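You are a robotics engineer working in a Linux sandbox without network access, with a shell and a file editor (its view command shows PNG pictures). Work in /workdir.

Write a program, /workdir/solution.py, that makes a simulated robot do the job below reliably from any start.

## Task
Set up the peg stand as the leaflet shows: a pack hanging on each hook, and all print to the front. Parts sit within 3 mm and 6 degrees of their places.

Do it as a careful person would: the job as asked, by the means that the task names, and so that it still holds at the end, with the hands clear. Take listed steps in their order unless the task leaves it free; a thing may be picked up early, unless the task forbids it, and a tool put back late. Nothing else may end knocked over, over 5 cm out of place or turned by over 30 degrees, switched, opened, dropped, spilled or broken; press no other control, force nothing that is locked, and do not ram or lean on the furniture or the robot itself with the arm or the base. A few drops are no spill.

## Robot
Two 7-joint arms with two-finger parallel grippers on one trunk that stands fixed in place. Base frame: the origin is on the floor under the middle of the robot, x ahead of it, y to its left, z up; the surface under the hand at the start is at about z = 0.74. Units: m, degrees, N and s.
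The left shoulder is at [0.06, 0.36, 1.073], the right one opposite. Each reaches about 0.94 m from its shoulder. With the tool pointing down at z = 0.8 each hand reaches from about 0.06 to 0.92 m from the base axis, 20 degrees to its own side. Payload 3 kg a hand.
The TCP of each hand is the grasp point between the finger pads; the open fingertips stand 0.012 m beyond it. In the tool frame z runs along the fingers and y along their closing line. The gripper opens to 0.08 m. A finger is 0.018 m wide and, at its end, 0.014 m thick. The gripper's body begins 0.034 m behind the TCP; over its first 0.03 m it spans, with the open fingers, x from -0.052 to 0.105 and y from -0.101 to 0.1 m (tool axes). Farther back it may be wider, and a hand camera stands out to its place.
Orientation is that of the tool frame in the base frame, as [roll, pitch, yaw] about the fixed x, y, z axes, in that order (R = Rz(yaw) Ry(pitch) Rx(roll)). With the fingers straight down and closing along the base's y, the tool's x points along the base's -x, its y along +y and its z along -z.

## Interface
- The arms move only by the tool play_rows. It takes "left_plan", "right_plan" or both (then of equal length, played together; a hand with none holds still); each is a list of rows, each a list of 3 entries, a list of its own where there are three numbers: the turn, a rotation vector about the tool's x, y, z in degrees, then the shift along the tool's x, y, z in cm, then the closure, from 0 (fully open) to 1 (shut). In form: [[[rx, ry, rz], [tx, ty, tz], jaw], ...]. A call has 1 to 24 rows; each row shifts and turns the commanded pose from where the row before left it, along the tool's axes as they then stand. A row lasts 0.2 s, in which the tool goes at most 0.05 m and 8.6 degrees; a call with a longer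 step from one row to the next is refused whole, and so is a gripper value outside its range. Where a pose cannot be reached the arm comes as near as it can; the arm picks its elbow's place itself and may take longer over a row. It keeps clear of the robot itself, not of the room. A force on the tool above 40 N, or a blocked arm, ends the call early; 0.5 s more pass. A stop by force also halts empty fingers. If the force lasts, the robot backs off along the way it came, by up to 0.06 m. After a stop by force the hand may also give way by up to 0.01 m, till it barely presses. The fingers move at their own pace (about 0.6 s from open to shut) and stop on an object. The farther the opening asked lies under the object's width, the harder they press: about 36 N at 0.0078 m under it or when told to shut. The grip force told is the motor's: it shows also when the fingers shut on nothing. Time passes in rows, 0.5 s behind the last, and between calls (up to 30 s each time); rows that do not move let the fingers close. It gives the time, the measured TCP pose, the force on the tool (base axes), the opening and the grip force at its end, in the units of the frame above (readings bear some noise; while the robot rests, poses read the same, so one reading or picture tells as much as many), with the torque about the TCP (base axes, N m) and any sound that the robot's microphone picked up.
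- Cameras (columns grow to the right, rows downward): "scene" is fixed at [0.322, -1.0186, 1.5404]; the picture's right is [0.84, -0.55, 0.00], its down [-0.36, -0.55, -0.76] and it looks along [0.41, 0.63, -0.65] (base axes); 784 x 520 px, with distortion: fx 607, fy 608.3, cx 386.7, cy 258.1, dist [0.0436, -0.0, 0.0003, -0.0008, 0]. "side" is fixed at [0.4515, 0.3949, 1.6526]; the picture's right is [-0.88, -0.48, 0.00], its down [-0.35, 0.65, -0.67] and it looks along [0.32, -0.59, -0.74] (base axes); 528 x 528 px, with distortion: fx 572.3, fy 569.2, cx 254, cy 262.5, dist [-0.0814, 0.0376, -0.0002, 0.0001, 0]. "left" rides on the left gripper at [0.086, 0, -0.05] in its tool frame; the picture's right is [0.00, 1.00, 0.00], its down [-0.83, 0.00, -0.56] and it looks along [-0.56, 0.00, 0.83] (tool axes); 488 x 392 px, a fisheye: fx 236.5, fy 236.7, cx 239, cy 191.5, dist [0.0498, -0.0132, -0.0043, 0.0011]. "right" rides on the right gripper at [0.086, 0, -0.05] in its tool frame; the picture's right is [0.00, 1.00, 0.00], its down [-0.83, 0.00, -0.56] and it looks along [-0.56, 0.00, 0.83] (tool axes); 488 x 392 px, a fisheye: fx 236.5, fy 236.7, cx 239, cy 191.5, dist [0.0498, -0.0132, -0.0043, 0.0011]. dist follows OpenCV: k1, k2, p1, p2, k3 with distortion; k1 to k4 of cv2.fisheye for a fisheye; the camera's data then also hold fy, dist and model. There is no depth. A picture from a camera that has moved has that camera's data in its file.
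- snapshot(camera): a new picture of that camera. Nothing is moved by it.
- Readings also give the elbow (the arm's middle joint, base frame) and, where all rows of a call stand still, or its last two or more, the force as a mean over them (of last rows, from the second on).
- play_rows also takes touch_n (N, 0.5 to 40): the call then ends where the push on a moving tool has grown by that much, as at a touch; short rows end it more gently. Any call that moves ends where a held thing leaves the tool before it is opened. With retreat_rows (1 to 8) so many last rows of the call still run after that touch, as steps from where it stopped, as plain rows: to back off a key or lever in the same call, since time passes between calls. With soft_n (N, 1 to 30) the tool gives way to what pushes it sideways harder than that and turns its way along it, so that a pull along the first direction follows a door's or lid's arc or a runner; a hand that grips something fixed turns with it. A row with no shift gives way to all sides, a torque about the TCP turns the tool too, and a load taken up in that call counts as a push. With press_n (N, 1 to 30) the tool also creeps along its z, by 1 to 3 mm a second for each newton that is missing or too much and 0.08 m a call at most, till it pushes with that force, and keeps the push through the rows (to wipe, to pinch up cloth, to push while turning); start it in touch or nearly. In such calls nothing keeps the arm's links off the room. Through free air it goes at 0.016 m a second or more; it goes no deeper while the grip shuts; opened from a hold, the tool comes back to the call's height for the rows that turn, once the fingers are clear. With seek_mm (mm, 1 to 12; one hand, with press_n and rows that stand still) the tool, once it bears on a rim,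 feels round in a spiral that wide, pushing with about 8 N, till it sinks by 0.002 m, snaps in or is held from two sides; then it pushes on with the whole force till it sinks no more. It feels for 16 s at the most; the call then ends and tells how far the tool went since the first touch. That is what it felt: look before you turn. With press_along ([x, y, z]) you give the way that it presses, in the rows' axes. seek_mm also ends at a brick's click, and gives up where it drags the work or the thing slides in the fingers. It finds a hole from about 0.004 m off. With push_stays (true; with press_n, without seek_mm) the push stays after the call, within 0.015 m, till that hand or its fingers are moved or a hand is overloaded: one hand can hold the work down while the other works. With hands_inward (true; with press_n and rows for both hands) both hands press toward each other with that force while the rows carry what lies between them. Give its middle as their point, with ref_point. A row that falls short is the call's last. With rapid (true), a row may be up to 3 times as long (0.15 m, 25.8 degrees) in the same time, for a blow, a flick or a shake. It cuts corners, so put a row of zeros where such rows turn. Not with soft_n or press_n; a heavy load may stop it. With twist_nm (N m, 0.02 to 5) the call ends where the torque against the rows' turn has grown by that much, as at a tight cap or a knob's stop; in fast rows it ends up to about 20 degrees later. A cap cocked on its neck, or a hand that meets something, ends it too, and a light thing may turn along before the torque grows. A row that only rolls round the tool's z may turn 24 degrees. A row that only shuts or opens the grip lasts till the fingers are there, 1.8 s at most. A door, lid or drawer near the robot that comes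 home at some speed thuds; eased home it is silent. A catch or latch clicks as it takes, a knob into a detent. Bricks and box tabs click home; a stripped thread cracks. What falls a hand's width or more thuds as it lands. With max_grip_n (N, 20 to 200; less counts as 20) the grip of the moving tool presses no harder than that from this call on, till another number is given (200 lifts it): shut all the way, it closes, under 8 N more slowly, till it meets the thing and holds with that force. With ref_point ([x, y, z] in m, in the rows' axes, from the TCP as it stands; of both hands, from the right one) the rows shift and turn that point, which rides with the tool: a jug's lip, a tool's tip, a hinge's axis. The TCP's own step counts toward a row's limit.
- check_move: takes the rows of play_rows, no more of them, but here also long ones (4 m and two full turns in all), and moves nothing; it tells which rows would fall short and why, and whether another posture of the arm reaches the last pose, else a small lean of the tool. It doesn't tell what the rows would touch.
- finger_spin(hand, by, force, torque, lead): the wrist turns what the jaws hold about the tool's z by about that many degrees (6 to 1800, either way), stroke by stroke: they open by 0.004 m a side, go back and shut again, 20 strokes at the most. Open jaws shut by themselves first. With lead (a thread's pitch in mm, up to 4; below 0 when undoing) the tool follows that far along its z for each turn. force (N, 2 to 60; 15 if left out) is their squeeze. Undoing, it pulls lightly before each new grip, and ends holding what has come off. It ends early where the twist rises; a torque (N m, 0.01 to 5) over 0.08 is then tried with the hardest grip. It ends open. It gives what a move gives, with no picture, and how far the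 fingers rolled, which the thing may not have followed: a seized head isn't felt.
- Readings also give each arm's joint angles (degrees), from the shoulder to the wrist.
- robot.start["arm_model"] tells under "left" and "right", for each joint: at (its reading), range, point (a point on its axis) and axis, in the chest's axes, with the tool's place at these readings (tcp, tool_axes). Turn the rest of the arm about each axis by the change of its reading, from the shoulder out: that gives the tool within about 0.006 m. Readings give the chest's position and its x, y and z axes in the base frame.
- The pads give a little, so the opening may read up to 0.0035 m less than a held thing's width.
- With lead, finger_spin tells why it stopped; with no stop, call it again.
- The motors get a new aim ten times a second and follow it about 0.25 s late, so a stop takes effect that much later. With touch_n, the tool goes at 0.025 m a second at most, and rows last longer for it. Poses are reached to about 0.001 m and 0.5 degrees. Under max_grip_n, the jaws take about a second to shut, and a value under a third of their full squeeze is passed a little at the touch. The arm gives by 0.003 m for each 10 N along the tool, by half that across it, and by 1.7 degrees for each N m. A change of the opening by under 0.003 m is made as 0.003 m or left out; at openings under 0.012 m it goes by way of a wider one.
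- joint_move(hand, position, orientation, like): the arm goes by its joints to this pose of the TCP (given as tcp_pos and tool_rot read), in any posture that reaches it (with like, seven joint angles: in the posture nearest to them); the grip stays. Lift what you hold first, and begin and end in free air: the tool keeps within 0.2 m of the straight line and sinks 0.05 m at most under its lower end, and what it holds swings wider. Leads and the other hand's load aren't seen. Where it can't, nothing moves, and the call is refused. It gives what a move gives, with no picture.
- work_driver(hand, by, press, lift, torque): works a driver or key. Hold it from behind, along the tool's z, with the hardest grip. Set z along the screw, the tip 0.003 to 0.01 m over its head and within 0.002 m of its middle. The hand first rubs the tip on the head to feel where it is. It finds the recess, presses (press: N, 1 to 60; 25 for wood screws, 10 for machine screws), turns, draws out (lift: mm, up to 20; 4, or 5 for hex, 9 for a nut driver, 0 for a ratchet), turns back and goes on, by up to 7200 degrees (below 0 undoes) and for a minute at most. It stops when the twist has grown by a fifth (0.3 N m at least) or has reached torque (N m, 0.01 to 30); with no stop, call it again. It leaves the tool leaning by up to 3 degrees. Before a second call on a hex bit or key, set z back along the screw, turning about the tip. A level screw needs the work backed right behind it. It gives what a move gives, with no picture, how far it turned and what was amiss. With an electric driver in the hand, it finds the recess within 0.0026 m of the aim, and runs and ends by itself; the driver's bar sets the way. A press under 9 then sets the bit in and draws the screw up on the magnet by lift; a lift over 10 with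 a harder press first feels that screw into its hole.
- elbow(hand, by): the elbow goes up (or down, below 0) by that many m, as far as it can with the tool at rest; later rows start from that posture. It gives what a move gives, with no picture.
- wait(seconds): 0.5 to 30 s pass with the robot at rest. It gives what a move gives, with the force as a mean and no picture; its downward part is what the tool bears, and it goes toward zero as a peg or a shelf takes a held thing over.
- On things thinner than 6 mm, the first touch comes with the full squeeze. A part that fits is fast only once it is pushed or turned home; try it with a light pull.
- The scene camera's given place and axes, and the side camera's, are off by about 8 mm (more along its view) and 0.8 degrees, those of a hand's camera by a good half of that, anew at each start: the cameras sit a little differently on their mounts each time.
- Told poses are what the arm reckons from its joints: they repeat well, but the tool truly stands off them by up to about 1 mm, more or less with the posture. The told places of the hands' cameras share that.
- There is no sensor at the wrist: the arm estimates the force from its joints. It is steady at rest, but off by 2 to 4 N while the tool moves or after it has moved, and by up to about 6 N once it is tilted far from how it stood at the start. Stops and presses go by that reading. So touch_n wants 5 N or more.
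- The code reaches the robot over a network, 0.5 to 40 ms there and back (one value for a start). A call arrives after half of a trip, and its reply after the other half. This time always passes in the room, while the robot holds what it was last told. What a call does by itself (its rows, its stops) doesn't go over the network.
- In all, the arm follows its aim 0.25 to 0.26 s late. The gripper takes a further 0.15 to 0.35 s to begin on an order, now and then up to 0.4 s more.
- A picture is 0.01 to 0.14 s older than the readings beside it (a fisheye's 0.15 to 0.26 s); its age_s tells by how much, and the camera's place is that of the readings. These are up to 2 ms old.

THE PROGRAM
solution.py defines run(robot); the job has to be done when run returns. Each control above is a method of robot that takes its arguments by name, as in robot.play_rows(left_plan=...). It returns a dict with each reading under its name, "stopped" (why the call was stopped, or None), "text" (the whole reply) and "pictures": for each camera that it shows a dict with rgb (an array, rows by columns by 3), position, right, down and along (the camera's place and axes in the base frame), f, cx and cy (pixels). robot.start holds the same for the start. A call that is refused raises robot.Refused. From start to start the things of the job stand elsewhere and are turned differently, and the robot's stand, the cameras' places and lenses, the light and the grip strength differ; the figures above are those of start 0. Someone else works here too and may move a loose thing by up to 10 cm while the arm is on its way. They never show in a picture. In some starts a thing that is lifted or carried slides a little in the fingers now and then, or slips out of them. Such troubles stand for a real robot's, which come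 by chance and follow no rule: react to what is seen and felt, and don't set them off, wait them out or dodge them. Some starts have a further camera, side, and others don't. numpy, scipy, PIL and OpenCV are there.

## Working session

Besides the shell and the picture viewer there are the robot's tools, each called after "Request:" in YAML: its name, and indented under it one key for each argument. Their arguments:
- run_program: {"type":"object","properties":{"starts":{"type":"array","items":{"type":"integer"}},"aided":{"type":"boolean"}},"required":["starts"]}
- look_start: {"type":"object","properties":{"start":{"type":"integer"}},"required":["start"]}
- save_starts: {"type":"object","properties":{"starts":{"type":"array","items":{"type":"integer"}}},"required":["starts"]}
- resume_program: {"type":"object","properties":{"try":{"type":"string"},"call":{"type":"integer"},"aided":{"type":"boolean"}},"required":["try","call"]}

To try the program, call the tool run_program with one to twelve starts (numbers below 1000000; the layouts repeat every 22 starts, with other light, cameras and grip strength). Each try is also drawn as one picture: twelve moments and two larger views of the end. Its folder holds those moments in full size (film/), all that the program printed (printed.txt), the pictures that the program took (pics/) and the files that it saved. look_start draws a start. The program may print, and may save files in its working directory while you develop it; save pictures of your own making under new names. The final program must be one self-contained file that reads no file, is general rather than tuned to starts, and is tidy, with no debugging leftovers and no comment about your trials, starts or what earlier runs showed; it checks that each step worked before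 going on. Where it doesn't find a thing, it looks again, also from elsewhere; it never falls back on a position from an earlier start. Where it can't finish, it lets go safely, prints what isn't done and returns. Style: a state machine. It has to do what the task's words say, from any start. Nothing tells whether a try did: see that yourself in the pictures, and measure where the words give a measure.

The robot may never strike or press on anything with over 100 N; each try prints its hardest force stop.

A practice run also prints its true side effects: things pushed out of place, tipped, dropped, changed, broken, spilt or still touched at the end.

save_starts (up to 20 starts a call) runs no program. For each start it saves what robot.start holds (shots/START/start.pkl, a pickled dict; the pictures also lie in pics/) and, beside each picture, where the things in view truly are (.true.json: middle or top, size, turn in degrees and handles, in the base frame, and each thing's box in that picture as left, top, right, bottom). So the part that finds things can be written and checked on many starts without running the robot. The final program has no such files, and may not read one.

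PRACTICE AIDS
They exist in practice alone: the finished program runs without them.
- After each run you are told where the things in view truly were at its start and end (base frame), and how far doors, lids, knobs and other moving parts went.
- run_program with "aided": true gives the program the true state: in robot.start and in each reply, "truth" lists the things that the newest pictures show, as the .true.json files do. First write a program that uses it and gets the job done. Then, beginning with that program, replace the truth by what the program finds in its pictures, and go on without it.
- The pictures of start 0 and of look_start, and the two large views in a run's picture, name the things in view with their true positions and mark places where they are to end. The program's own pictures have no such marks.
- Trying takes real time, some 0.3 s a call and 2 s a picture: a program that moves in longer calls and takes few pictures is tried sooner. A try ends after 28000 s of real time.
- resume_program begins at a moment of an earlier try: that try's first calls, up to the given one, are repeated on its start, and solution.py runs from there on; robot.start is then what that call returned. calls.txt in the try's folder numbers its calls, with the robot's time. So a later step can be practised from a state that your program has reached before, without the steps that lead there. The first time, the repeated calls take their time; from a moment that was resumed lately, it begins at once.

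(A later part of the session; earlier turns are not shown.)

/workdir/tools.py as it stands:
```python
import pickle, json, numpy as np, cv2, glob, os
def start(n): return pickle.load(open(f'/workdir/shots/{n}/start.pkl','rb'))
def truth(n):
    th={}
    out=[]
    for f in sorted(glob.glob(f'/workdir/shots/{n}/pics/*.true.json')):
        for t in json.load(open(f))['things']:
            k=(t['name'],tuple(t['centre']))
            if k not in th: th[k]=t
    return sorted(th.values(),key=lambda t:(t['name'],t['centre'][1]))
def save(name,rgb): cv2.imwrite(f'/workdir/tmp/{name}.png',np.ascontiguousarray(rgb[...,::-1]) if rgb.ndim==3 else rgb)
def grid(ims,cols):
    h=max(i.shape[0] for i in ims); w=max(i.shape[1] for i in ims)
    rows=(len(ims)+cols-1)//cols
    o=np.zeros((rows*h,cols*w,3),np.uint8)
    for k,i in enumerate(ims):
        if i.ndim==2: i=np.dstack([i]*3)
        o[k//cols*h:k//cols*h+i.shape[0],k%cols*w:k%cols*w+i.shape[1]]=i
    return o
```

View /workdir/tmp/scenes0.png

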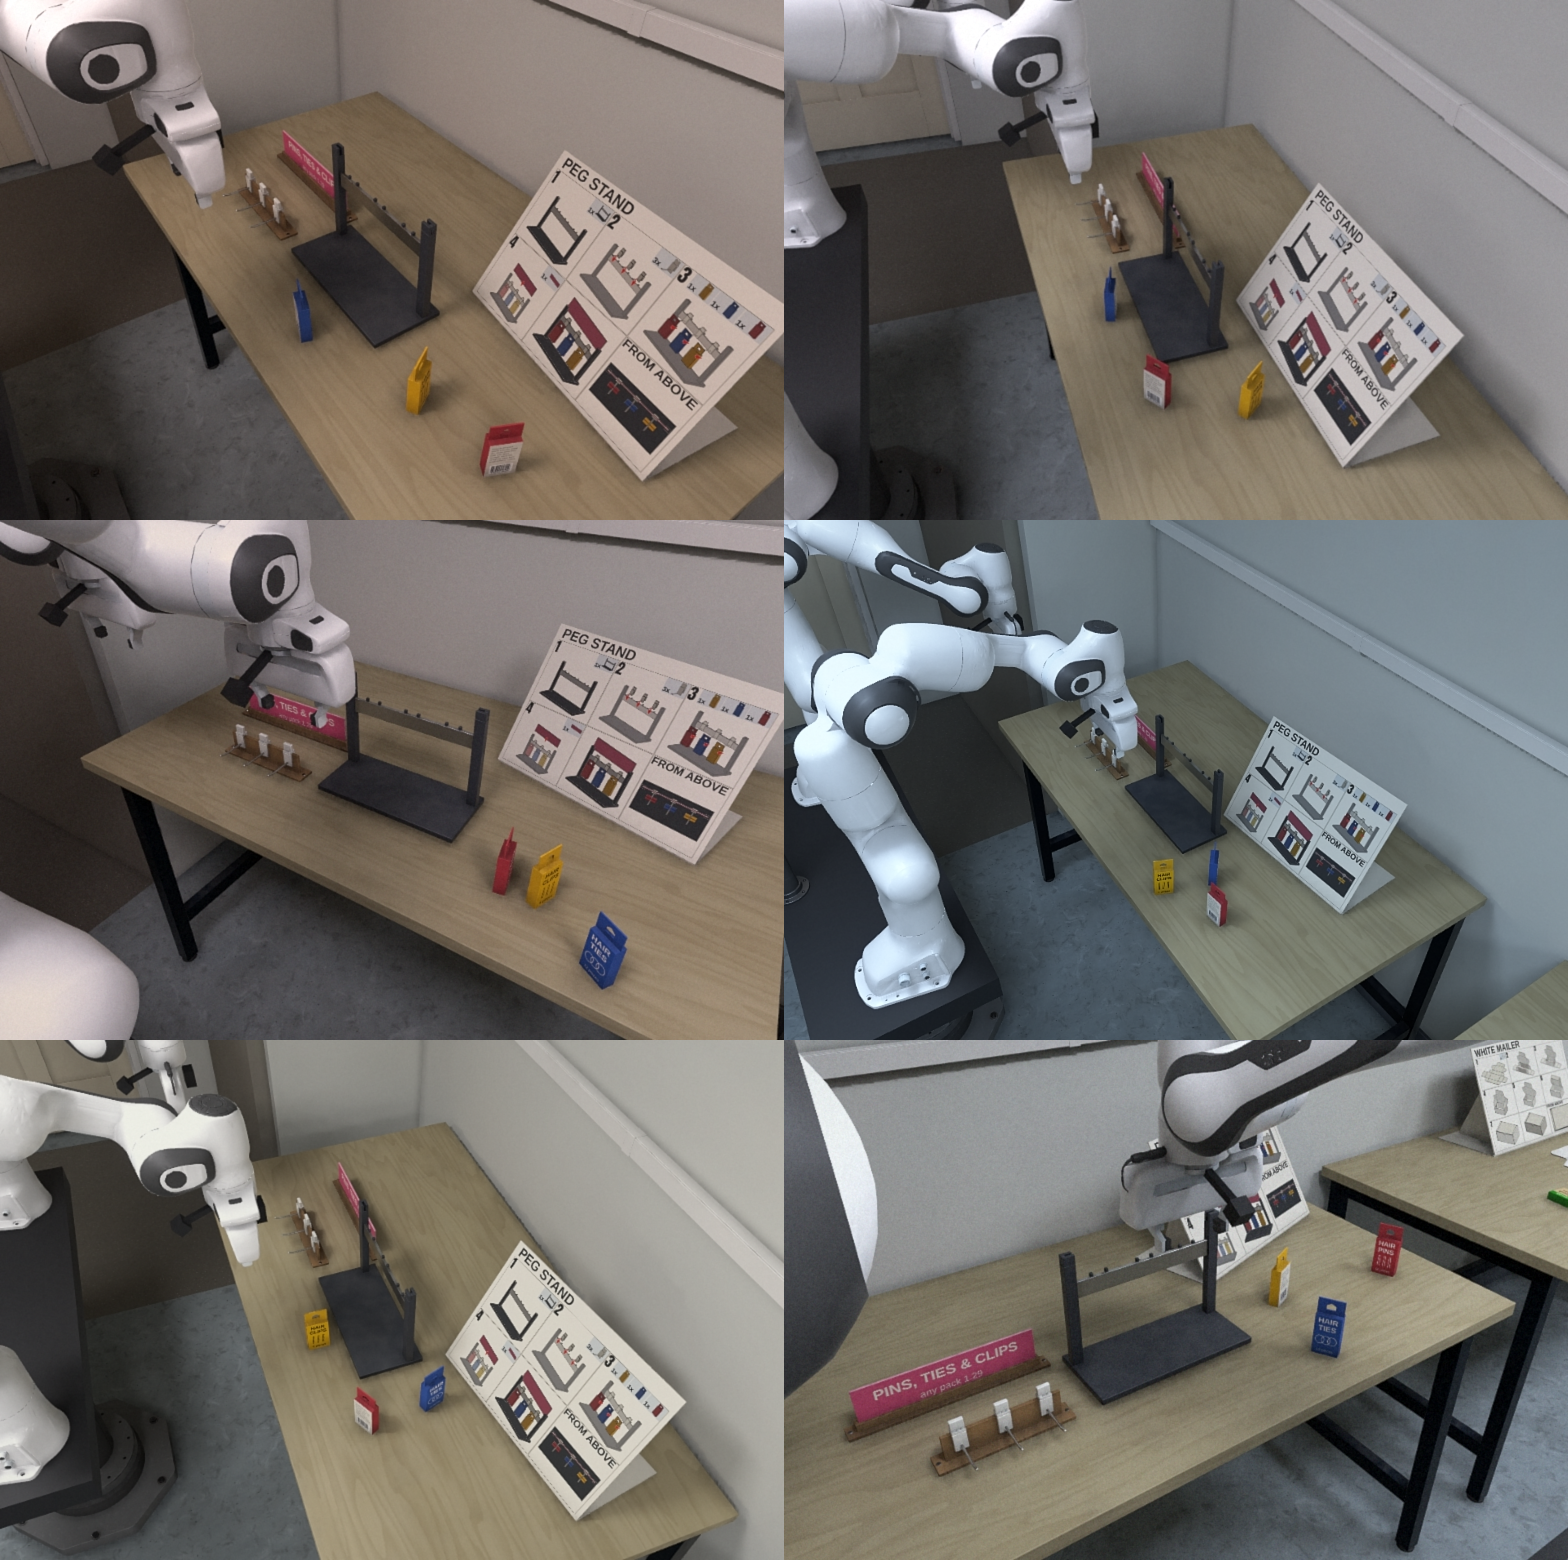

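```bash
cd /workdir; python3 -c "
from tools import *
for n in range(26):
    s=start(n)
    T=truth(n)
    g=lambda nm:[t for t in T if t['name']==nm]
    f=g('peg stand frame')[0]; h=g('header board'); k=g('display hook')
    print(n,'F',f['centre'][:2],f['yaw'],f['foot_top_z'][0],'H',[(x['centre'][:2],x['yaw']) for x in h],'K',len(k),k[1]['centre'][:2] if len(k)>1 else None,k[0]['yaw'],[(t['name'][13:],t['centre'][:2],t['yaw'],t['tilt']) for t in T if t['name'].startswith('pack')], s['pictures']['scene']['position'].round(2), 'side' in s['pictures'])
"
python3 -c "
from tools import *
ims=[cv2.resize(start(n)['pictures']['scene']['rgb'],None,fx=.65,fy=.65,interpolation=cv2.INTER_AREA) for n in range(6,22)]
save('sc',grid(ims,4))
"
```

```text
0 F [0.76, -0.3] -90.0 0.74 H [([0.845, 0.03], -90.0)] K 3 [0.68, 0.0] -90.0 [('clips', [0.688, -0.574], 31.0, 0), ('pins', [0.715, -0.726], 155.0, 0), ('ties', [0.612, -0.349], 72.0, 0)] [ 0.32 -1.02  1.54] True
1 F [0.76, -0.15] -90.0 0.74 H [([0.845, 0.18], -90.0)] K 3 [0.68, 0.15] -90.0 [('clips', [0.812, -0.442], 36.0, 0), ('pins', [0.662, -0.374], 126.0, 0), ('ties', [0.639, -0.136], -110.0, 0)] [ 0.42 -1.12  1.74] True
2 F [0.76, -0.3] -90.0 0.74 H [([0.845, 0.03], -90.0)] K 3 [0.68, 0.0] -90.0 [('clips', [0.654, -0.625], -23.0, 0), ('pins', [0.65, -0.561], 9.0, 0), ('ties', [0.565, -0.737], -123.0, 0)] [ 0.01 -0.75  1.43] True
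3 F [0.76, -0.25] -90.0 0.74 H [([0.845, 0.08], -90.0)] K 3 [0.68, 0.05] -90.0 [('clips', [0.587, -0.475], -23.0, 0), ('pins', [0.646, -0.611], 96.0, 0), ('ties', [0.71, -0.507], -129.0, 0)] [ 0.   -1.42  2.02] True
4 F [0.76, -0.3] -90.0 0.74 H [([0.845, 0.03], -90.0)] K 3 [0.68, 0.0] -90.0 [('clips', [0.637, -0.329], -2.0, 0), ('pins', [0.669, -0.555], 117.0, 0), ('ties', [0.807, -0.551], 17.0, 0)] [ 0.44 -1.25  1.91] True
5 F [0.76, -0.25] -90.0 0.74 H [([0.845, 0.08], -90.0)] K 3 [0.68, 0.05] -90.0 [('clips', [0.77, -0.531], 116.0, 0), ('pins', [0.731, -0.783], -157.0, 0), ('ties', [0.6, -0.489], -150.0, 0)] [-0.05  0.27  1.46] True
6 F [0.76, -0.25] -90.0 0.74 H [([0.845, 0.08], -90.0)] K 3 [0.68, 0.05] -90.0 [('clips', [0.611, -0.417], -54.0, 0), ('pins', [0.787, -0.565], -45.0, 0), ('ties', [0.773, -0.684], -175.0, 0)] [ 0.36 -1.09  1.45] True
7 F [0.76, -0.25] -90.0 0.74 H [([0.845, 0.08], -90.0)] K 3 [0.68, 0.05] -90.0 [('clips', [0.719, -0.525], -113.0, 0), ('pins', [0.817, -0.567], -58.0, 0), ('ties', [0.692, -0.638], -70.0, 0)] [ 0.99 -0.85  1.62] True
8 F [0.76, -0.15] -90.0 0.74 H [([0.845, 0.18], -90.0)] K 3 [0.68, 0.15] -90.0 [('clips', [0.881, -0.31], 105.0, 0), ('pins', [0.804, -0.52], -131.0, 0), ('ties', [0.616, -0.091], -146.0, 0)] [ 0.28 -1.24  1.63] True
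9 F [0.76, -0.25] -90.0 0.74 H [([0.845, 0.08], -90.0)] K 3 [0.68, 0.05] -90.0 [('clips', [0.651, -0.611], -151.0, 0), ('pins', [0.726, -0.688], 149.0, 0), ('ties', [0.726, -0.481], 107.0, 0)] [ 0.14 -1.39  1.6 ] True
10 F [0.76, -0.25] -90.0 0.74 H [([0.845, 0.08], -90.0)] K 3 [0.68, 0.05] -90.0 [('clips', [0.579, -0.423], -3.0, 0), ('pins', [0.632, -0.496], -39.0, 0), ('ties', [0.564, -0.216], 95.0, 0)] [ 0.36 -0.85  1.73] True
11 F [0.76, -0.25] -90.0 0.74 H [([0.845, 0.08], -90.0)] K 3 [0.68, 0.05] -90.0 [('clips', [0.81, -0.527], -163.0, 0), ('pins', [0.736, -0.46], 40.0, 0), ('ties', [0.716, -0.715], -17.0, 0)] [ 0.43 -1.07  1.42] True
12 F [0.81, -0.25] -90.0 0.74 H [([0.895, 0.08], -90.0)] K 3 [0.73, 0.05] -90.0 [('clips', [0.667, -0.464], 28.0, 0), ('pins', [0.791, -0.532], 144.0, 0), ('ties', [0.608, -0.57], 163.0, 0)] [ 1.07 -0.76  1.68] True
13 F [0.76, -0.2] -90.0 0.74 H [([0.845, 0.13], -90.0)] K 3 [0.68, 0.1] -90.0 [('clips', [0.652, -0.55], 1.0, 0), ('pins', [0.811, -0.478], 90.0, 0), ('ties', [0.62, -0.14], 62.0, 0)] [ 0.92 -0.82  1.65] True
14 F [0.76, -0.25] -90.0 0.74 H [([0.845, 0.08], -90.0)] K 3 [0.68, 0.05] -90.0 [('clips', [0.813, -0.632], -79.0, 0), ('pins', [0.68, -0.64], 78.0, 0), ('ties', [0.705, -0.564], 48.0, 0)] [ 0.44 -0.96  1.63] True
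15 F [0.76, -0.3] -90.0 0.74 H [([0.845, 0.03], -90.0)] K 3 [0.68, 0.0] -90.0 [('clips', [0.602, -0.538], -74.0, 0), ('pins', [0.725, -0.533], -33.0, 0), ('ties', [0.563, -0.444], -107.0, 0)] [ 0.67 -1.26  1.45] True
16 F [0.76, -0.15] -90.0 0.74 H [([0.845, 0.18], -90.0)] K 3 [0.68, 0.15] -90.0 [('clips', [0.657, -0.617], 57.0, 0), ('pins', [0.726, -0.608], -96.0, 0), ('ties', [0.711, -0.36], 169.0, 0)] [ 0.41 -0.95  1.46] True
17 F [0.81, -0.2] -90.0 0.74 H [([0.895, 0.13], -90.0)] K 3 [0.73, 0.1] -90.0 [('clips', [0.709, -0.43], -101.0, 0), ('pins', [0.632, -0.421], -75.0, 0), ('ties', [0.684, -0.517], 31.0, 0)] [0.42 0.74 1.85] True
18 F [0.76, -0.2] -90.0 0.74 H [([0.845, 0.13], -90.0)] K 3 [0.68, 0.1] -90.0 [('clips', [0.581, -0.336], -166.0, 0), ('pins', [0.692, -0.505], 26.0, 0), ('ties', [0.747, -0.435], 84.0, 0)] [ 1.   -1.29  1.76] True
19 F [0.76, -0.25] -90.0 0.74 H [([0.845, 0.08], -90.0)] K 3 [0.68, 0.05] -90.0 [('clips', [0.675, -0.543], -53.0, 0), ('pins', [0.737, -0.477], -23.0, 0), ('ties', [0.604, -0.609], 167.0, 0)] [ 0.44 -0.91  1.64] True
20 F [0.76, -0.15] -90.0 0.74 H [([0.845, 0.18], -90.0)] K 3 [0.68, 0.15] -90.0 [('clips', [0.579, -0.56], 25.0, 0), ('pins', [0.741, -0.567], 63.0, 0), ('ties', [0.759, -0.429], -60.0, 0)] [0.44 0.5  1.62] True
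21 F [0.76, -0.25] -90.0 0.74 H [([0.845, 0.08], -90.0)] K 3 [0.68, 0.05] -90.0 [('clips', [0.649, -0.486], 163.0, 0), ('pins', [0.597, -0.341], 137.0, 0), ('ties', [0.704, -0.606], 13.0, 0)] [ 0.46 -0.84  1.65] True
22 F [0.76, -0.3] -90.0 0.74 H [([0.845, 0.03], -90.0)] K 3 [0.68, 0.0] -90.0 [('clips', [0.688, -0.574], 31.0, 0), ('pins', [0.715, -0.726], 155.0, 0), ('ties', [0.612, -0.349], 72.0, 0)] [ 0.23 -1.02  1.47] True
23 F [0.76, -0.15] -90.0 0.74 H [([0.845, 0.18], -90.0)] K 3 [0.68, 0.15] -90.0 [('clips', [0.812, -0.442], 36.0, 0), ('pins', [0.662, -0.374], 126.0, 0), ('ties', [0.639, -0.136], -110.0, 0)] [ 0.45 -0.69  1.68] TrueTraceback (most recent call last):
  File "<string>", line 7, in <module>
    f=g('peg stand frame')[0]; h=g('header board'); k=g('display hook')
      ~~~~~~~~~~~~~~~~~~~~^^^
IndexError: list index out of range
```

View /workdir/tmp/sc.png

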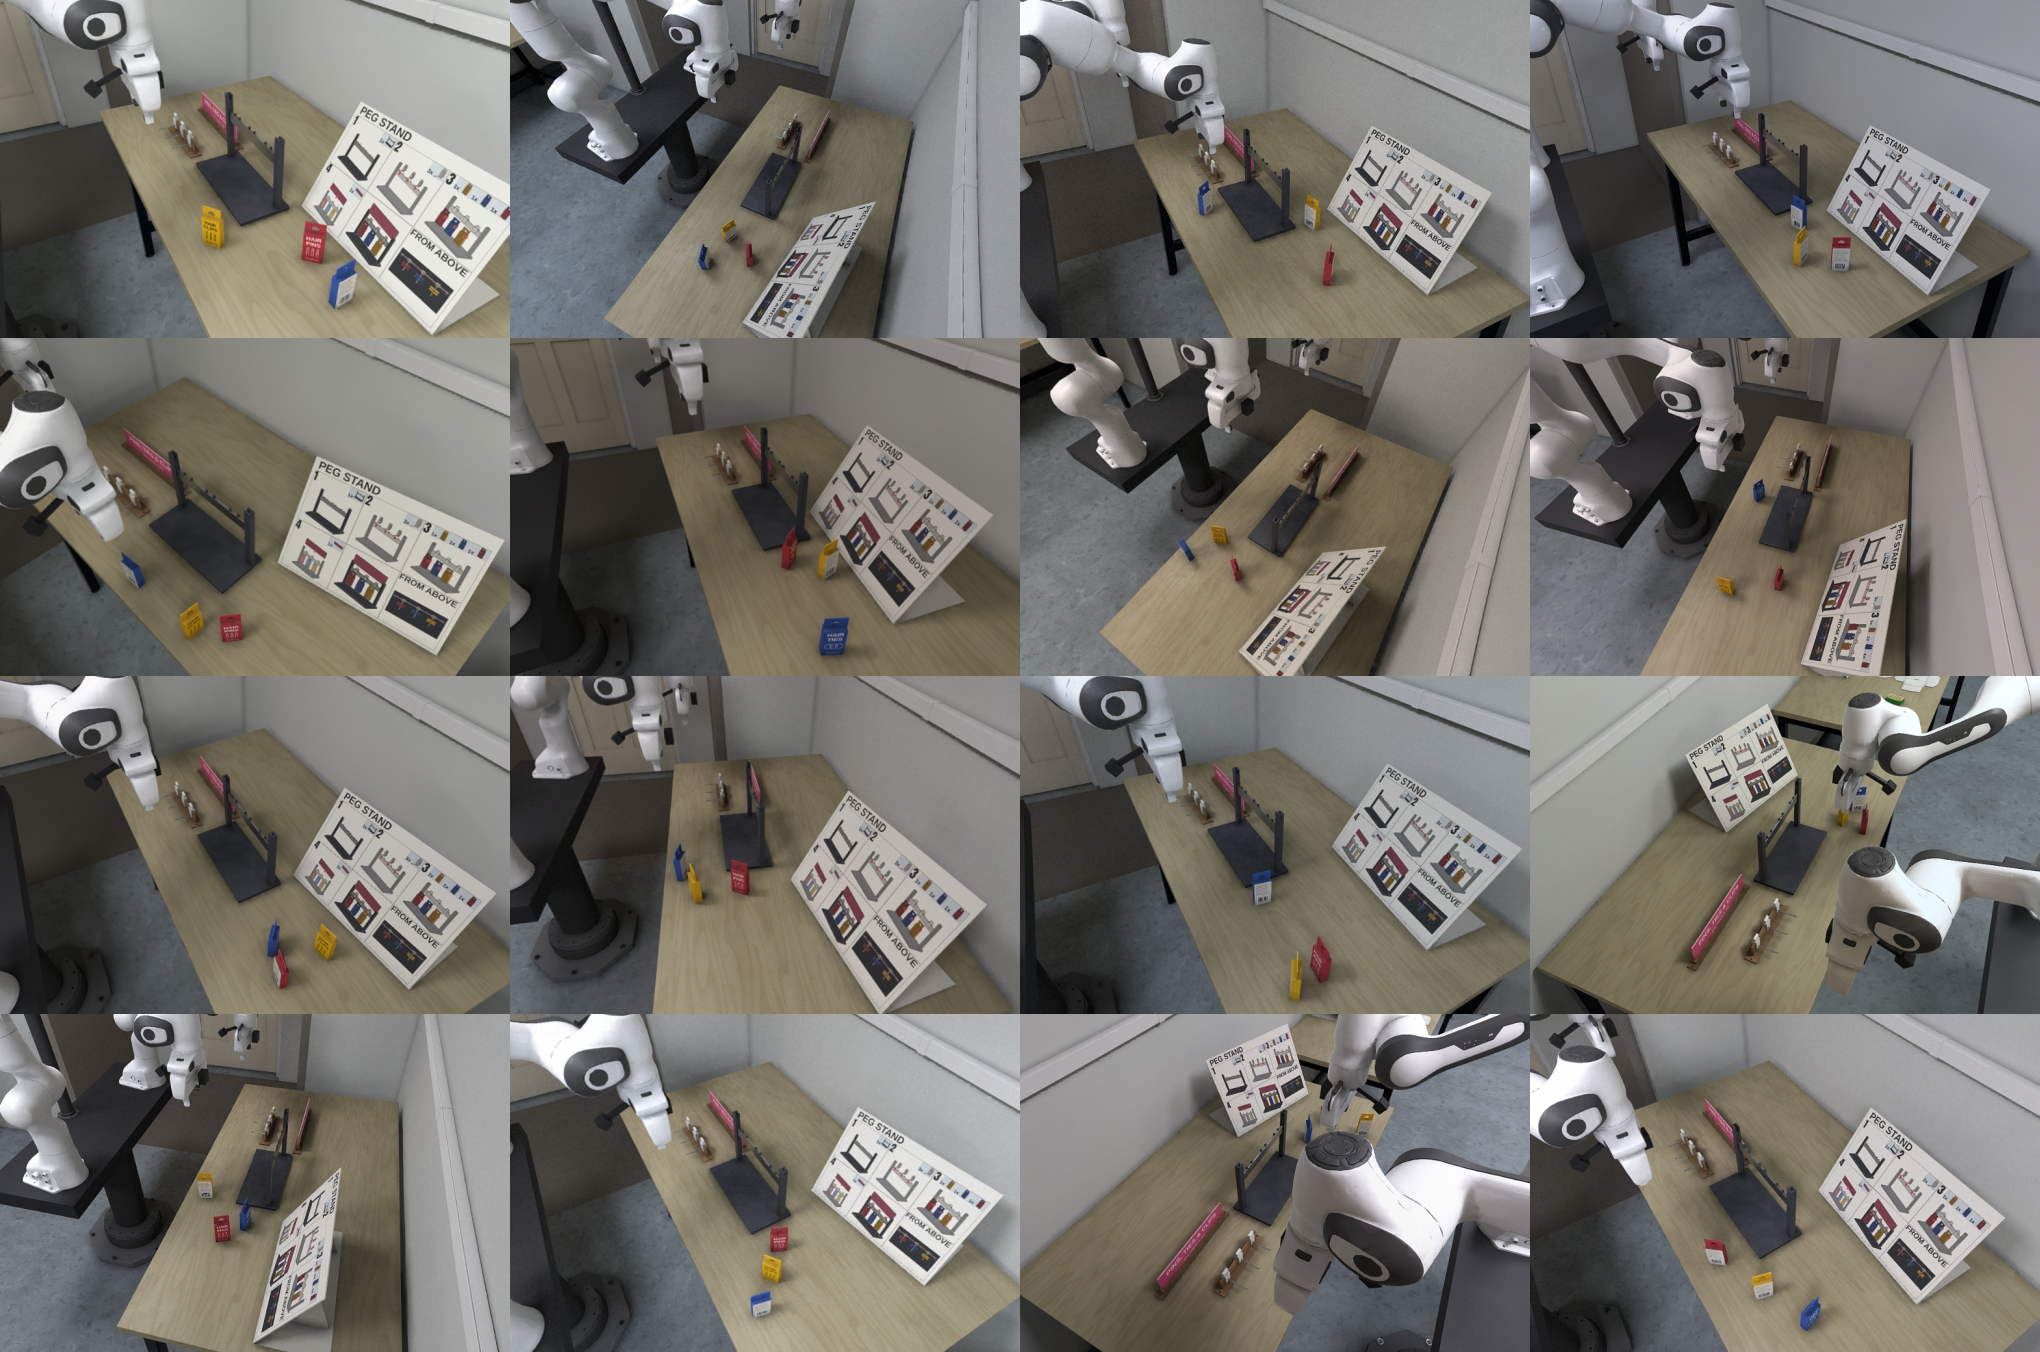

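```bash
cd /workdir; python3 -c "
from tools import *
im=start(2)['pictures']['scene']['rgb']
a=cv2.resize(im[95:350,490:784],None,fx=4,fy=4,interpolation=cv2.INTER_CUBIC)
save('leaf',a)
im=start(5)['pictures']['scene']['rgb']
a=cv2.resize(im[160:460,40:500],None,fx=3.5,fy=3.5,interpolation=cv2.INTER_CUBIC)
save('parts',a)
print([t['name'] for t in truth(24)]);print([t['name'] for t in truth(25)])
print(list(start(24)['pictures']))
"; ls shots/24/pics; cat shots/24/pics/000_right.true.json
```

```text
['display hook', 'display hook', 'display hook', 'header board', 'pack of hair clips', 'pack of hair pins', 'pack of hair ties']
['display hook', 'display hook', 'display hook', 'header board', 'pack of hair clips', 'pack of hair pins', 'pack of hair ties', 'peg stand frame']
['scene', 'right', 'left', 'side']
000_left.json
000_left.png
000_left.true.json
000_right.json
000_right.png
000_right.true.json
000_scene.json
000_scene.png
000_scene.true.json
000_side.json
000_side.png
000_side.true.json
{"time_s": 0.0, "things": [{"name": "display hook", "centre": [0.68, 0.065, 0.785], "size": [0.02, 0.075, 0.05], "yaw": -90.0, "tilt": 1, "foot_top_z": [0.759, 0.81], "box": [371, 190, 387, 227]}, {"name": "pack of hair pins", "centre": [0.65, -0.561, 0.793], "size": [0.046, 0.02, 0.106], "yaw": 9.0, "tilt": 0, "foot_top_z": [0.74, 0.846], "box": [81, 176, 116, 224]}, {"name": "display hook", "centre": [0.68, 0.0, 0.785], "size": [0.02, 0.075, 0.05], "yaw": -90.0, "tilt": 1, "foot_top_z": [0.759, 0.81], "box": [347, 190, 363, 228]}, {"name": "pack of hair ties", "centre": [0.565, -0.737, 0.793], "size": [0.046, 0.02, 0.106], "yaw": -123.0, "tilt": 0, "foot_top_z": [0.74, 0.846], "box": [8, 148, 51, 185]}, {"name": "display hook", "centre": [0.68, -0.065, 0.785], "size": [0.02, 0.075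, 0.05], "yaw": -90.0, "tilt": 1, "foot_top_z": [0.759, 0.81], "box": [321, 190, 336, 229]}, {"name": "pack of hair clips", "centre": [0.654, -0.625, 0.793], "size": [0.046, 0.02, 0.106], "yaw": -23.0, "tilt": 0, "foot_top_z": [0.74, 0.846], "box": [63, 178, 92, 224]}, {"name": "header board", "centre": [0.845, 0.03, 0.781], "size": [0.28, 0.004, 0.07], "yaw": -90.0, "tilt": 0, "foot_top_z": [0.746, 0.816], "box": [295, 245, 398, 270]}]}
```

View /workdir/tmp/leaf.png

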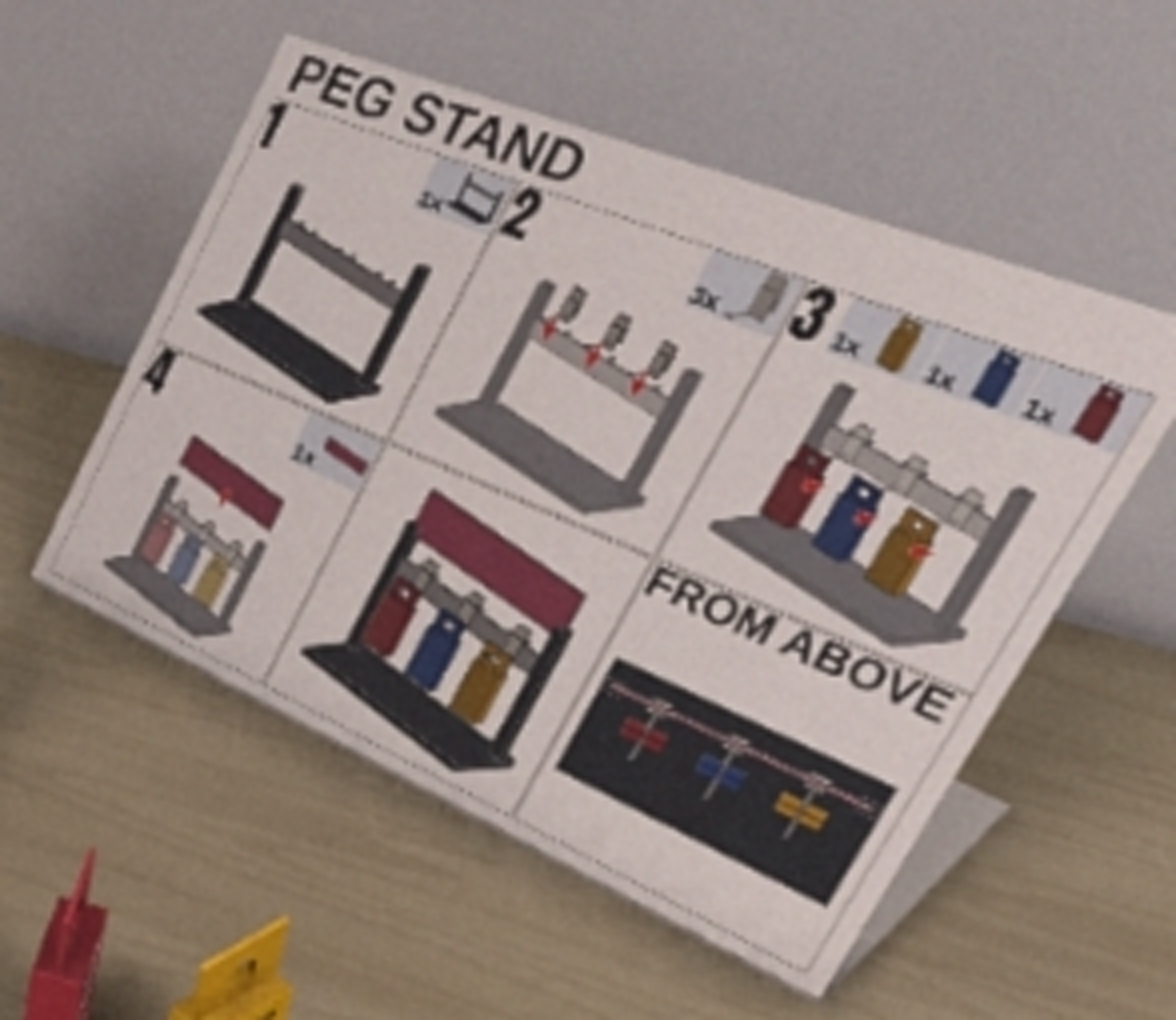

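View /workdir/tmp/parts.png

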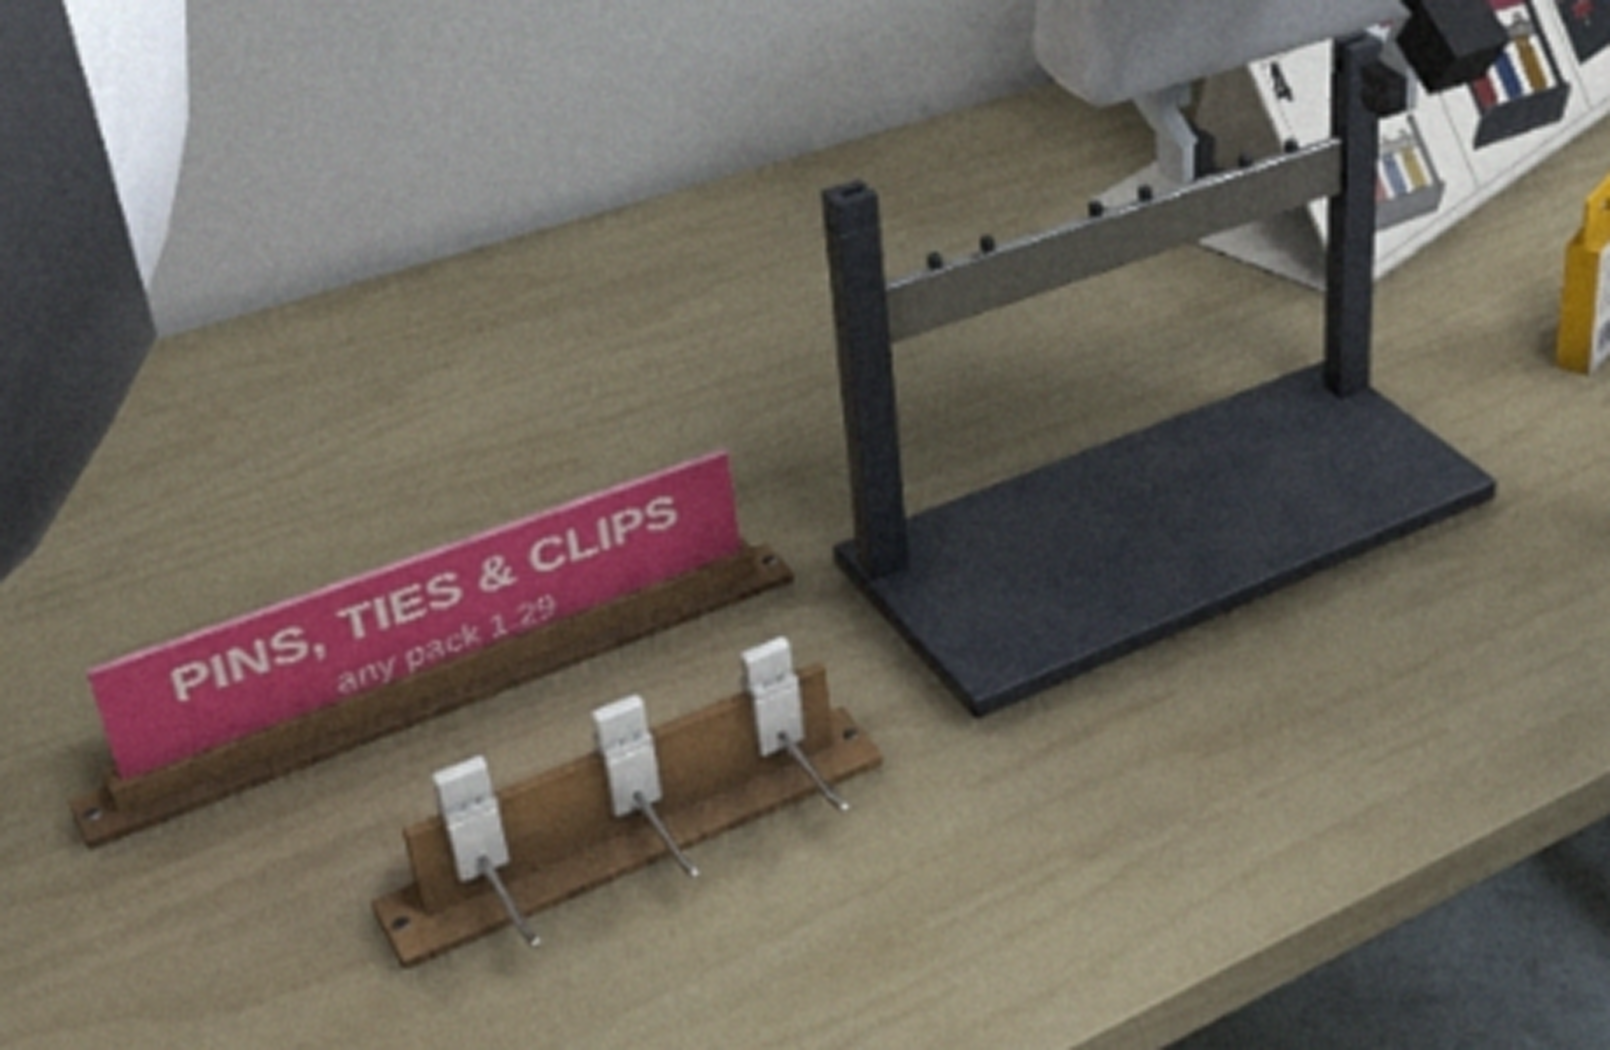

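Request:
look_start:
  start: 5

```text
t: 0.0
left_tcp_pos: [0.6306, 0.2941, 1.0478]
left_tool_rot: [180.0, 0.0, -180.0]
left_contact_force: [0.0, 0.0, 0.0]
left_torque: [0.0, 0.0, 0.0]
left_gripper_width: 0.08
left_finger_force: 0.2
left_joint angles: [4.5, 5.8, 2.2, 114.8, -0.3, 59.4, 6.8]
left_elbow: [0.1728, 0.348, 1.3792]
right_tcp_pos: [0.6123, -0.2107, 1.0435]
right_tool_rot: [-180.0, 0.0, -180.0]
right_contact_force: [0.0, 0.0, 0.0]
right_torque: [0.0, 0.0, 0.0]
right_gripper_width: 0.08
right_finger_force: 0.0
right_joint angles: [10.2, 5.7, 5.0, 115.6, -0.6, 58.7, 15.5]
right_elbow: [0.1699, -0.3329, 1.379]
chest position: [-0.0, -0.0, 1.073]
chest axes: [[1.0, 0.0, 0.0], [0.0, 1.0, 0.0], [0.0, 0.0, 1.0]]
pictures: runs/003_start5/pics/000_scene.png, runs/003_start5/pics/000_right.png, runs/003_start5/pics/000_left.png, runs/003_start5/pics/000_side.png
```

View /workdir/runs/003_start5/pics/000_scene.png

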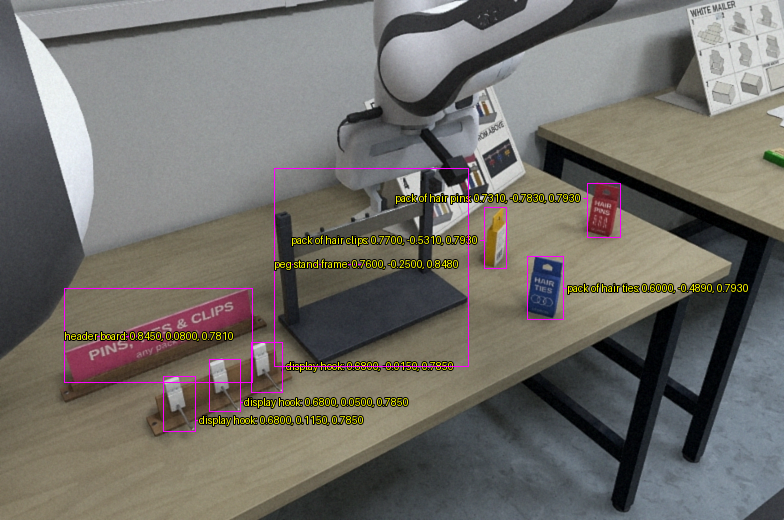

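```bash
cd /workdir; mkdir -p src; cat > src/x_base.py <<'E'
import math, pickle, time
import numpy as np, cv2
from scipy.spatial.transform import Rotation as Rot

def rpy(a): return Rot.from_euler('xyz',a,degrees=True).as_matrix()
def rv(v): return Rot.from_rotvec(v).as_matrix()
def Rz(d): return rv([0,0,math.radians(d)])
def Ry(d): return rv([0,math.radians(d),0])
def Rx(d): return rv([math.radians(d),0,0])
DOWN=np.diag([-1.,1,-1])
CAM_P=np.array([0.086,0,-0.05])
def tool(yaw=0,tilt=0,roll=0): return Rz(yaw)@Ry(-tilt)@DOWN@Rz(roll)

class Cam:
    def __init__(s,p):
        s.rgb=p.get('rgb'); s.p=np.array(p['position'],float)
        R=np.array([p['right'],p['down'],p['along']],float).T
        u,_,v=np.linalg.svd(R); s.R=u@v
        s.f=p['f']; s.fy=p.get('fy',p['f']); s.cx=p['cx']; s.cy=p['cy']; s.d=np.array(p.get('dist',[0]*5),float); s.fish=p.get('model')=='fisheye'
    def proj(s,P):
        c=(np.asarray(P,float)-s.p)@s.R
        x,y,z=c[...,0],c[...,1],c[...,2]
        if s.fish:
            r=np.hypot(x,y)+1e-12; t=np.arctan2(r,z); t2=t*t
            k=t*(1+t2*(s.d[0]+t2*(s.d[1]+t2*(s.d[2]+t2*s.d[3]))))/r
            u,v=x*k,y*k
        else:
            x,y=x/z,y/z; r2=x*x+y*y; k=1+r2*(s.d[0]+r2*(s.d[1]+r2*s.d[4]))
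            u=x*k+2*s.d[2]*x*y+s.d[3]*(r2+2*x*x); v=y*k+s.d[2]*(r2+2*y*y)+2*s.d[3]*x*y
        return np.stack([s.f*u+s.cx,s.fy*v+s.cy],-1)
    def ray(s,uv):
        uv=np.asarray(uv,float); u=(uv[...,0]-s.cx)/s.f; v=(uv[...,1]-s.cy)/s.fy
        if s.fish:
            td=np.hypot(u,v)+1e-12; t=td.copy()
            for _ in range(10):
                t2=t*t; t=td/(1+t2*(s.d[0]+t2*(s.d[1]+t2*(s.d[2]+t2*s.d[3]))))
            c=np.stack([u/td*np.sin(t),v/td*np.sin(t),np.cos(t)],-1)
        else:
            x,y=u.copy(),v.copy()
            for _ in range(10):
                r2=x*x+y*y; k=1+r2*(s.d[0]+r2*(s.d[1]+r2*s.d[4]))
                x,y=(u-2*s.d[2]*x*y-s.d[3]*(r2+2*x*x))/k,(v-s.d[2]*(r2+2*y*y)-2*s.d[3]*x*y)/k
            c=np.stack([x,y,np.ones_like(x)],-1); c/=np.linalg.norm(c,axis=-1,keepdims=True)
        return c@s.R.T
    def onz(s,uv,z):
        d=s.ray(uv); return s.p+d*((z-s.p[2])/d[...,2])[...,None]

class Arm:
    def __init__(s,robot,side):
        s.robot=robot; s.side=side; s.jaw=0.; s.read(robot.start); s.cp,s.cR=s.p.copy(),s.R.copy(); s.log=[]
    def read(s,r):
        s.r=r; s.p=np.array(r[s.side+'_tcp_pos']); s.R=rpy(r[s.side+'_tool_rot']); s.q=r[s.side+'_joint angles']; s.F=np.array(r[s.side+'_contact_force']); s.w=r[s.side+'_gripper_width']
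    def move(s,p=None,R=None,jaw=None,step=0.04,turn=8,hold=0,**kw):
        p=s.cp if p is None else np.array(p,float); R=s.cR if R is None else R
        if jaw is not None: s.jaw=jaw
        w=Rot.from_matrix(s.cR.T@R).as_rotvec(); d=p-s.cp
        n=max(1,math.ceil(np.linalg.norm(d)/step),math.ceil(np.degrees(np.linalg.norm(w))/turn))
        rows=[]; Rk=s.cR
        for k in range(n):
            rows.append([list(map(float,np.degrees(w)/n)),list(map(float,Rk.T@d/n*100)),s.jaw]); Rk=Rk@rv(w/n)
        rows+=[[[0,0,0],[0,0,0],s.jaw]]*hold
        for k in range(0,len(rows),24):
            r=s.robot.play_rows(**{s.side+'_plan':rows[k:k+24]},**kw); s.read(r)
            if r['stopped']: break
        s.cp,s.cR=p.copy(),R.copy()
        e=s.p-p; er=np.degrees(Rot.from_matrix(R.T@s.R).as_rotvec())
        print(s.side,'t',r['t'],'to',p.round(4),'err',(e*1e3).round(1),er.round(1),'q',s.q,'F',s.F,'w',s.w,r['stopped'] or '',list(r.get('pictures',{})))
        if r['stopped'] or np.linalg.norm(e)>0.004 or np.linalg.norm(er)>2: s.cp,s.cR=s.p.copy(),s.R.copy(); print(r['text'])
        return r
    def snap(s,name,cam=None):
        r=s.robot.snapshot(camera=cam or s.side)
        pic=r['pictures'][cam or s.side]
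        if s.side+'_tcp_pos' in r: s.read(r)
        d=dict(pic=pic,p=s.p,R=s.R,q=s.q,w=s.w,truth=r.get('truth'),side=s.side)
        pickle.dump(d,open(f'{name}.pkl','wb'))
        return r
    def look(s,target,dist,R,name):
        along=R@np.array([-0.56,0,0.83]); along/=np.linalg.norm(along)
        p=np.array(target)-along*dist-R@CAM_P
        s.move(p,R,hold=1); return s.snap(name)
E
python3 -c "
import sys; sys.path.insert(0,'src')
from x_base import *; from tools import *
s=start(2); c=Cam(s['pictures']['scene']); 
print(c.onz(np.array([[490+33/4,95+577/4],[490+820/4,95+997/4],[490+1008/4,95+807/4]]),0.74))
s=start(0); c=Cam(s['pictures']['scene']); d=Cam(s['pictures']['side'])
print(c.onz(np.array([[473,291],[641,480.],[737,428]]),0.74))
def tri(obs):
    A=np.zeros((3,3));b=np.zeros(3)
    for c,uv in obs:
        r=c.ray(np.array(uv,float)); M=np.eye(3)-np.outer(r,r); A+=M; b+=M@c.p
    return np.linalg.solve(A,b)
print(tri([(c,(565,150)),(d,(188,99))]))
for n,pts in ((0,[(124,167),(376,92),(350,519)]),):
    print(Cam(start(n)['pictures']['scene']).onz(np.array(pts,float),0.74))
print(Cam(start(3)['pictures']['scene']).onz(np.array([(999-784,722-520),(1187-784,661-520),(1484-784,902-520)],float),0.74))
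print(Cam(start(5)['pictures']['scene']).onz(np.array([(730,264)],float),0.74))
"

```

```text
[[ 0.97846044 -0.42553192  0.74      ]
 [ 0.86335167 -0.82738252  0.74      ]
 [ 1.04117628 -0.88045211  0.74      ]]
[[ 0.91467808 -0.41289177  0.74      ]
 [ 0.86816623 -0.83777919  0.74      ]
 [ 1.05736569 -0.85921228  0.74      ]]
[ 1.05542722 -0.44304631  1.01739601]
[[ 0.48399972  0.3846392   0.74      ]
 [ 1.21196714  0.39662488  0.74      ]
 [ 0.49629016 -0.66307744  0.74      ]]
[[ 0.5157035   0.40593013  0.74      ]
 [ 1.2301182   0.40508977  0.74      ]
 [ 1.20794919 -0.90022933  0.74      ]]
[[ 0.50896145 -0.90650688  0.74      ]]
```

```bash
cd /workdir; python3 -c "
from tools import *
s=start(10)['pictures']
save('a',grid([s['scene']['rgb'],s['side']['rgb']],2))
"
```

```text
(no output)
```

View /workdir/tmp/a.png

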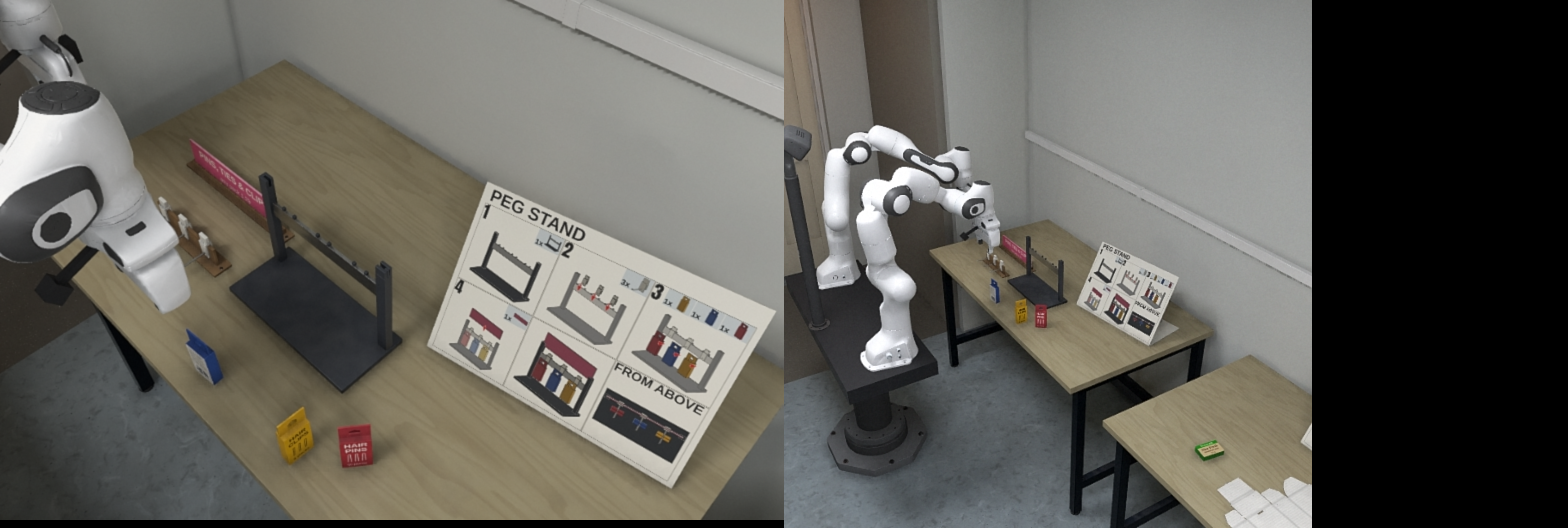

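```bash
cd /workdir; python3 -c "
import sys; sys.path.insert(0,'src')
from x_base import *; from tools import *
s=start(10); c=Cam(s['pictures']['scene']); d=Cam(s['pictures']['side'])
A,B=c.onz(np.array([[428,346],[673,488.]]),0.74); print(A,B)
def tri(obs):
    A=np.zeros((3,3));b=np.zeros(3)
    for c,uv in obs:
        r=c.ray(np.array(uv,float)); M=np.eye(3)-np.outer(r,r); A+=M; b+=M@c.p
    return np.linalg.solve(A,b)
print(tri([(c,(486,182)),(d,(1102-784,242))]),tri([(c,(775,310)),(d,(1179-784,276))]))
print(c.onz(np.array([[486,182],[775,310.]]),1.0))
"

```

```text
[ 0.8645083  -0.44553692  0.74      ] [ 0.93665733 -0.86017815  0.74      ]
[ 1.02392554 -0.40290986  0.97905377] [ 1.08575008 -0.82883004  0.99591844]
[[ 1.00980298 -0.41523435  1.        ]
 [ 1.08560294 -0.82934003  1.        ]]
```

```bash
cd /workdir; cat > src/x_survey.py <<'E'
def run(robot):
    L,Rr=Arm(robot,'left'),Arm(robot,'right')
    A=np.array([0.865,-0.446,0.74]);B=np.array([0.937,-0.86,0.74]);U=np.array([0.149,0.026,0.257])
    P=lambda u,v:A+(B-A)*u+U*v
    r=Rr.move([0.6,-0.45,1.08]); print(r['text']); print(r.keys())
    R=tool(10,26)
    r=Rr.look(P(0.5,0.5),0.30,R,'leaf_all'); print(r['text'])
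    for i,(u,v) in enumerate([(0.83,0.22),(0.5,0.25),(0.5,0.68),(0.83,0.68)]):
        Rr.look(P(u,v+0.03),0.135,R,f'leaf{i}')
    Rr.look(P(0.5,0.68),0.25,R,'leaf_b')
    Rr.move([0.7,-0.5,1.08],tool())
    for i,(t,d,R) in enumerate([((0.805,-0.385,0.956),0.125,tool(0,-10)),((0.805,-0.385,0.956),0.125,tool(60,0)),((0.805,-0.33,0.92),0.16,tool(0,0)),((0.805,-0.25,0.92),0.14,tool(0,10)),
                                ((0.805,-0.25,0.90),0.25,tool(0,30)),((0.78,-0.25,0.85),0.30,tool(0,0)),((0.805,-0.115,0.956),0.125,tool(0,-10)),((0.805,-0.115,0.956),0.125,tool(-60,0)),((0.805,-0.25,0.92),0.17,tool(-90,0)),((0.805,-0.25,0.92),0.17,tool(90,0))]):
        Rr.look(t,d,R,f'frame{i}')
    Rr.move([0.6,-0.45,1.08],tool())
    for i,(t,d,R) in enumerate([((0.632,-0.496,0.82),0.16,tool(51,20)),((0.632,-0.496,0.83),0.15,tool(0,0)),((0.632,-0.496,0.82),0.16,tool(-39,15)),((0.632,-0.496,0.82),0.16,tool(-100,10))]):
        Rr.look(t,d,R,f'pack{i}')
    Rr.move([0.55,-0.45,1.08],tool())
    L.move([0.6,0.15,1.0])
    for i,(t,d,R) in enumerate([((0.70,0.05,0.79),0.25,tool(0,0)),((0.70,0.05,0.79),0.135,tool(0,0)),((0.70,0.115,0.79),0.135,tool(-45,15)),((0.69,0.115,0.785),0.14,tool(-90,30)),((0.69,0.115,0.785),0.14,tool(-120,15)),((0.70,0.115,0.79),0.14,tool(0,-25))]):
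        L.look(t,d,R,f'hook{i}')
    L.move([0.7,0.15,0.95],tool())
    for i,(t,d,R) in enumerate([((0.845,0.08,0.79),0.25,tool(0,10)),((0.845,0.21,0.79),0.15,tool(-80,15))]):
        L.look(t,d,R,f'head{i}')
    L.move([0.6,0.2,1.0],tool())
E
cat src/x_base.py src/x_survey.py > solution.py
```

```text
(no output)
```

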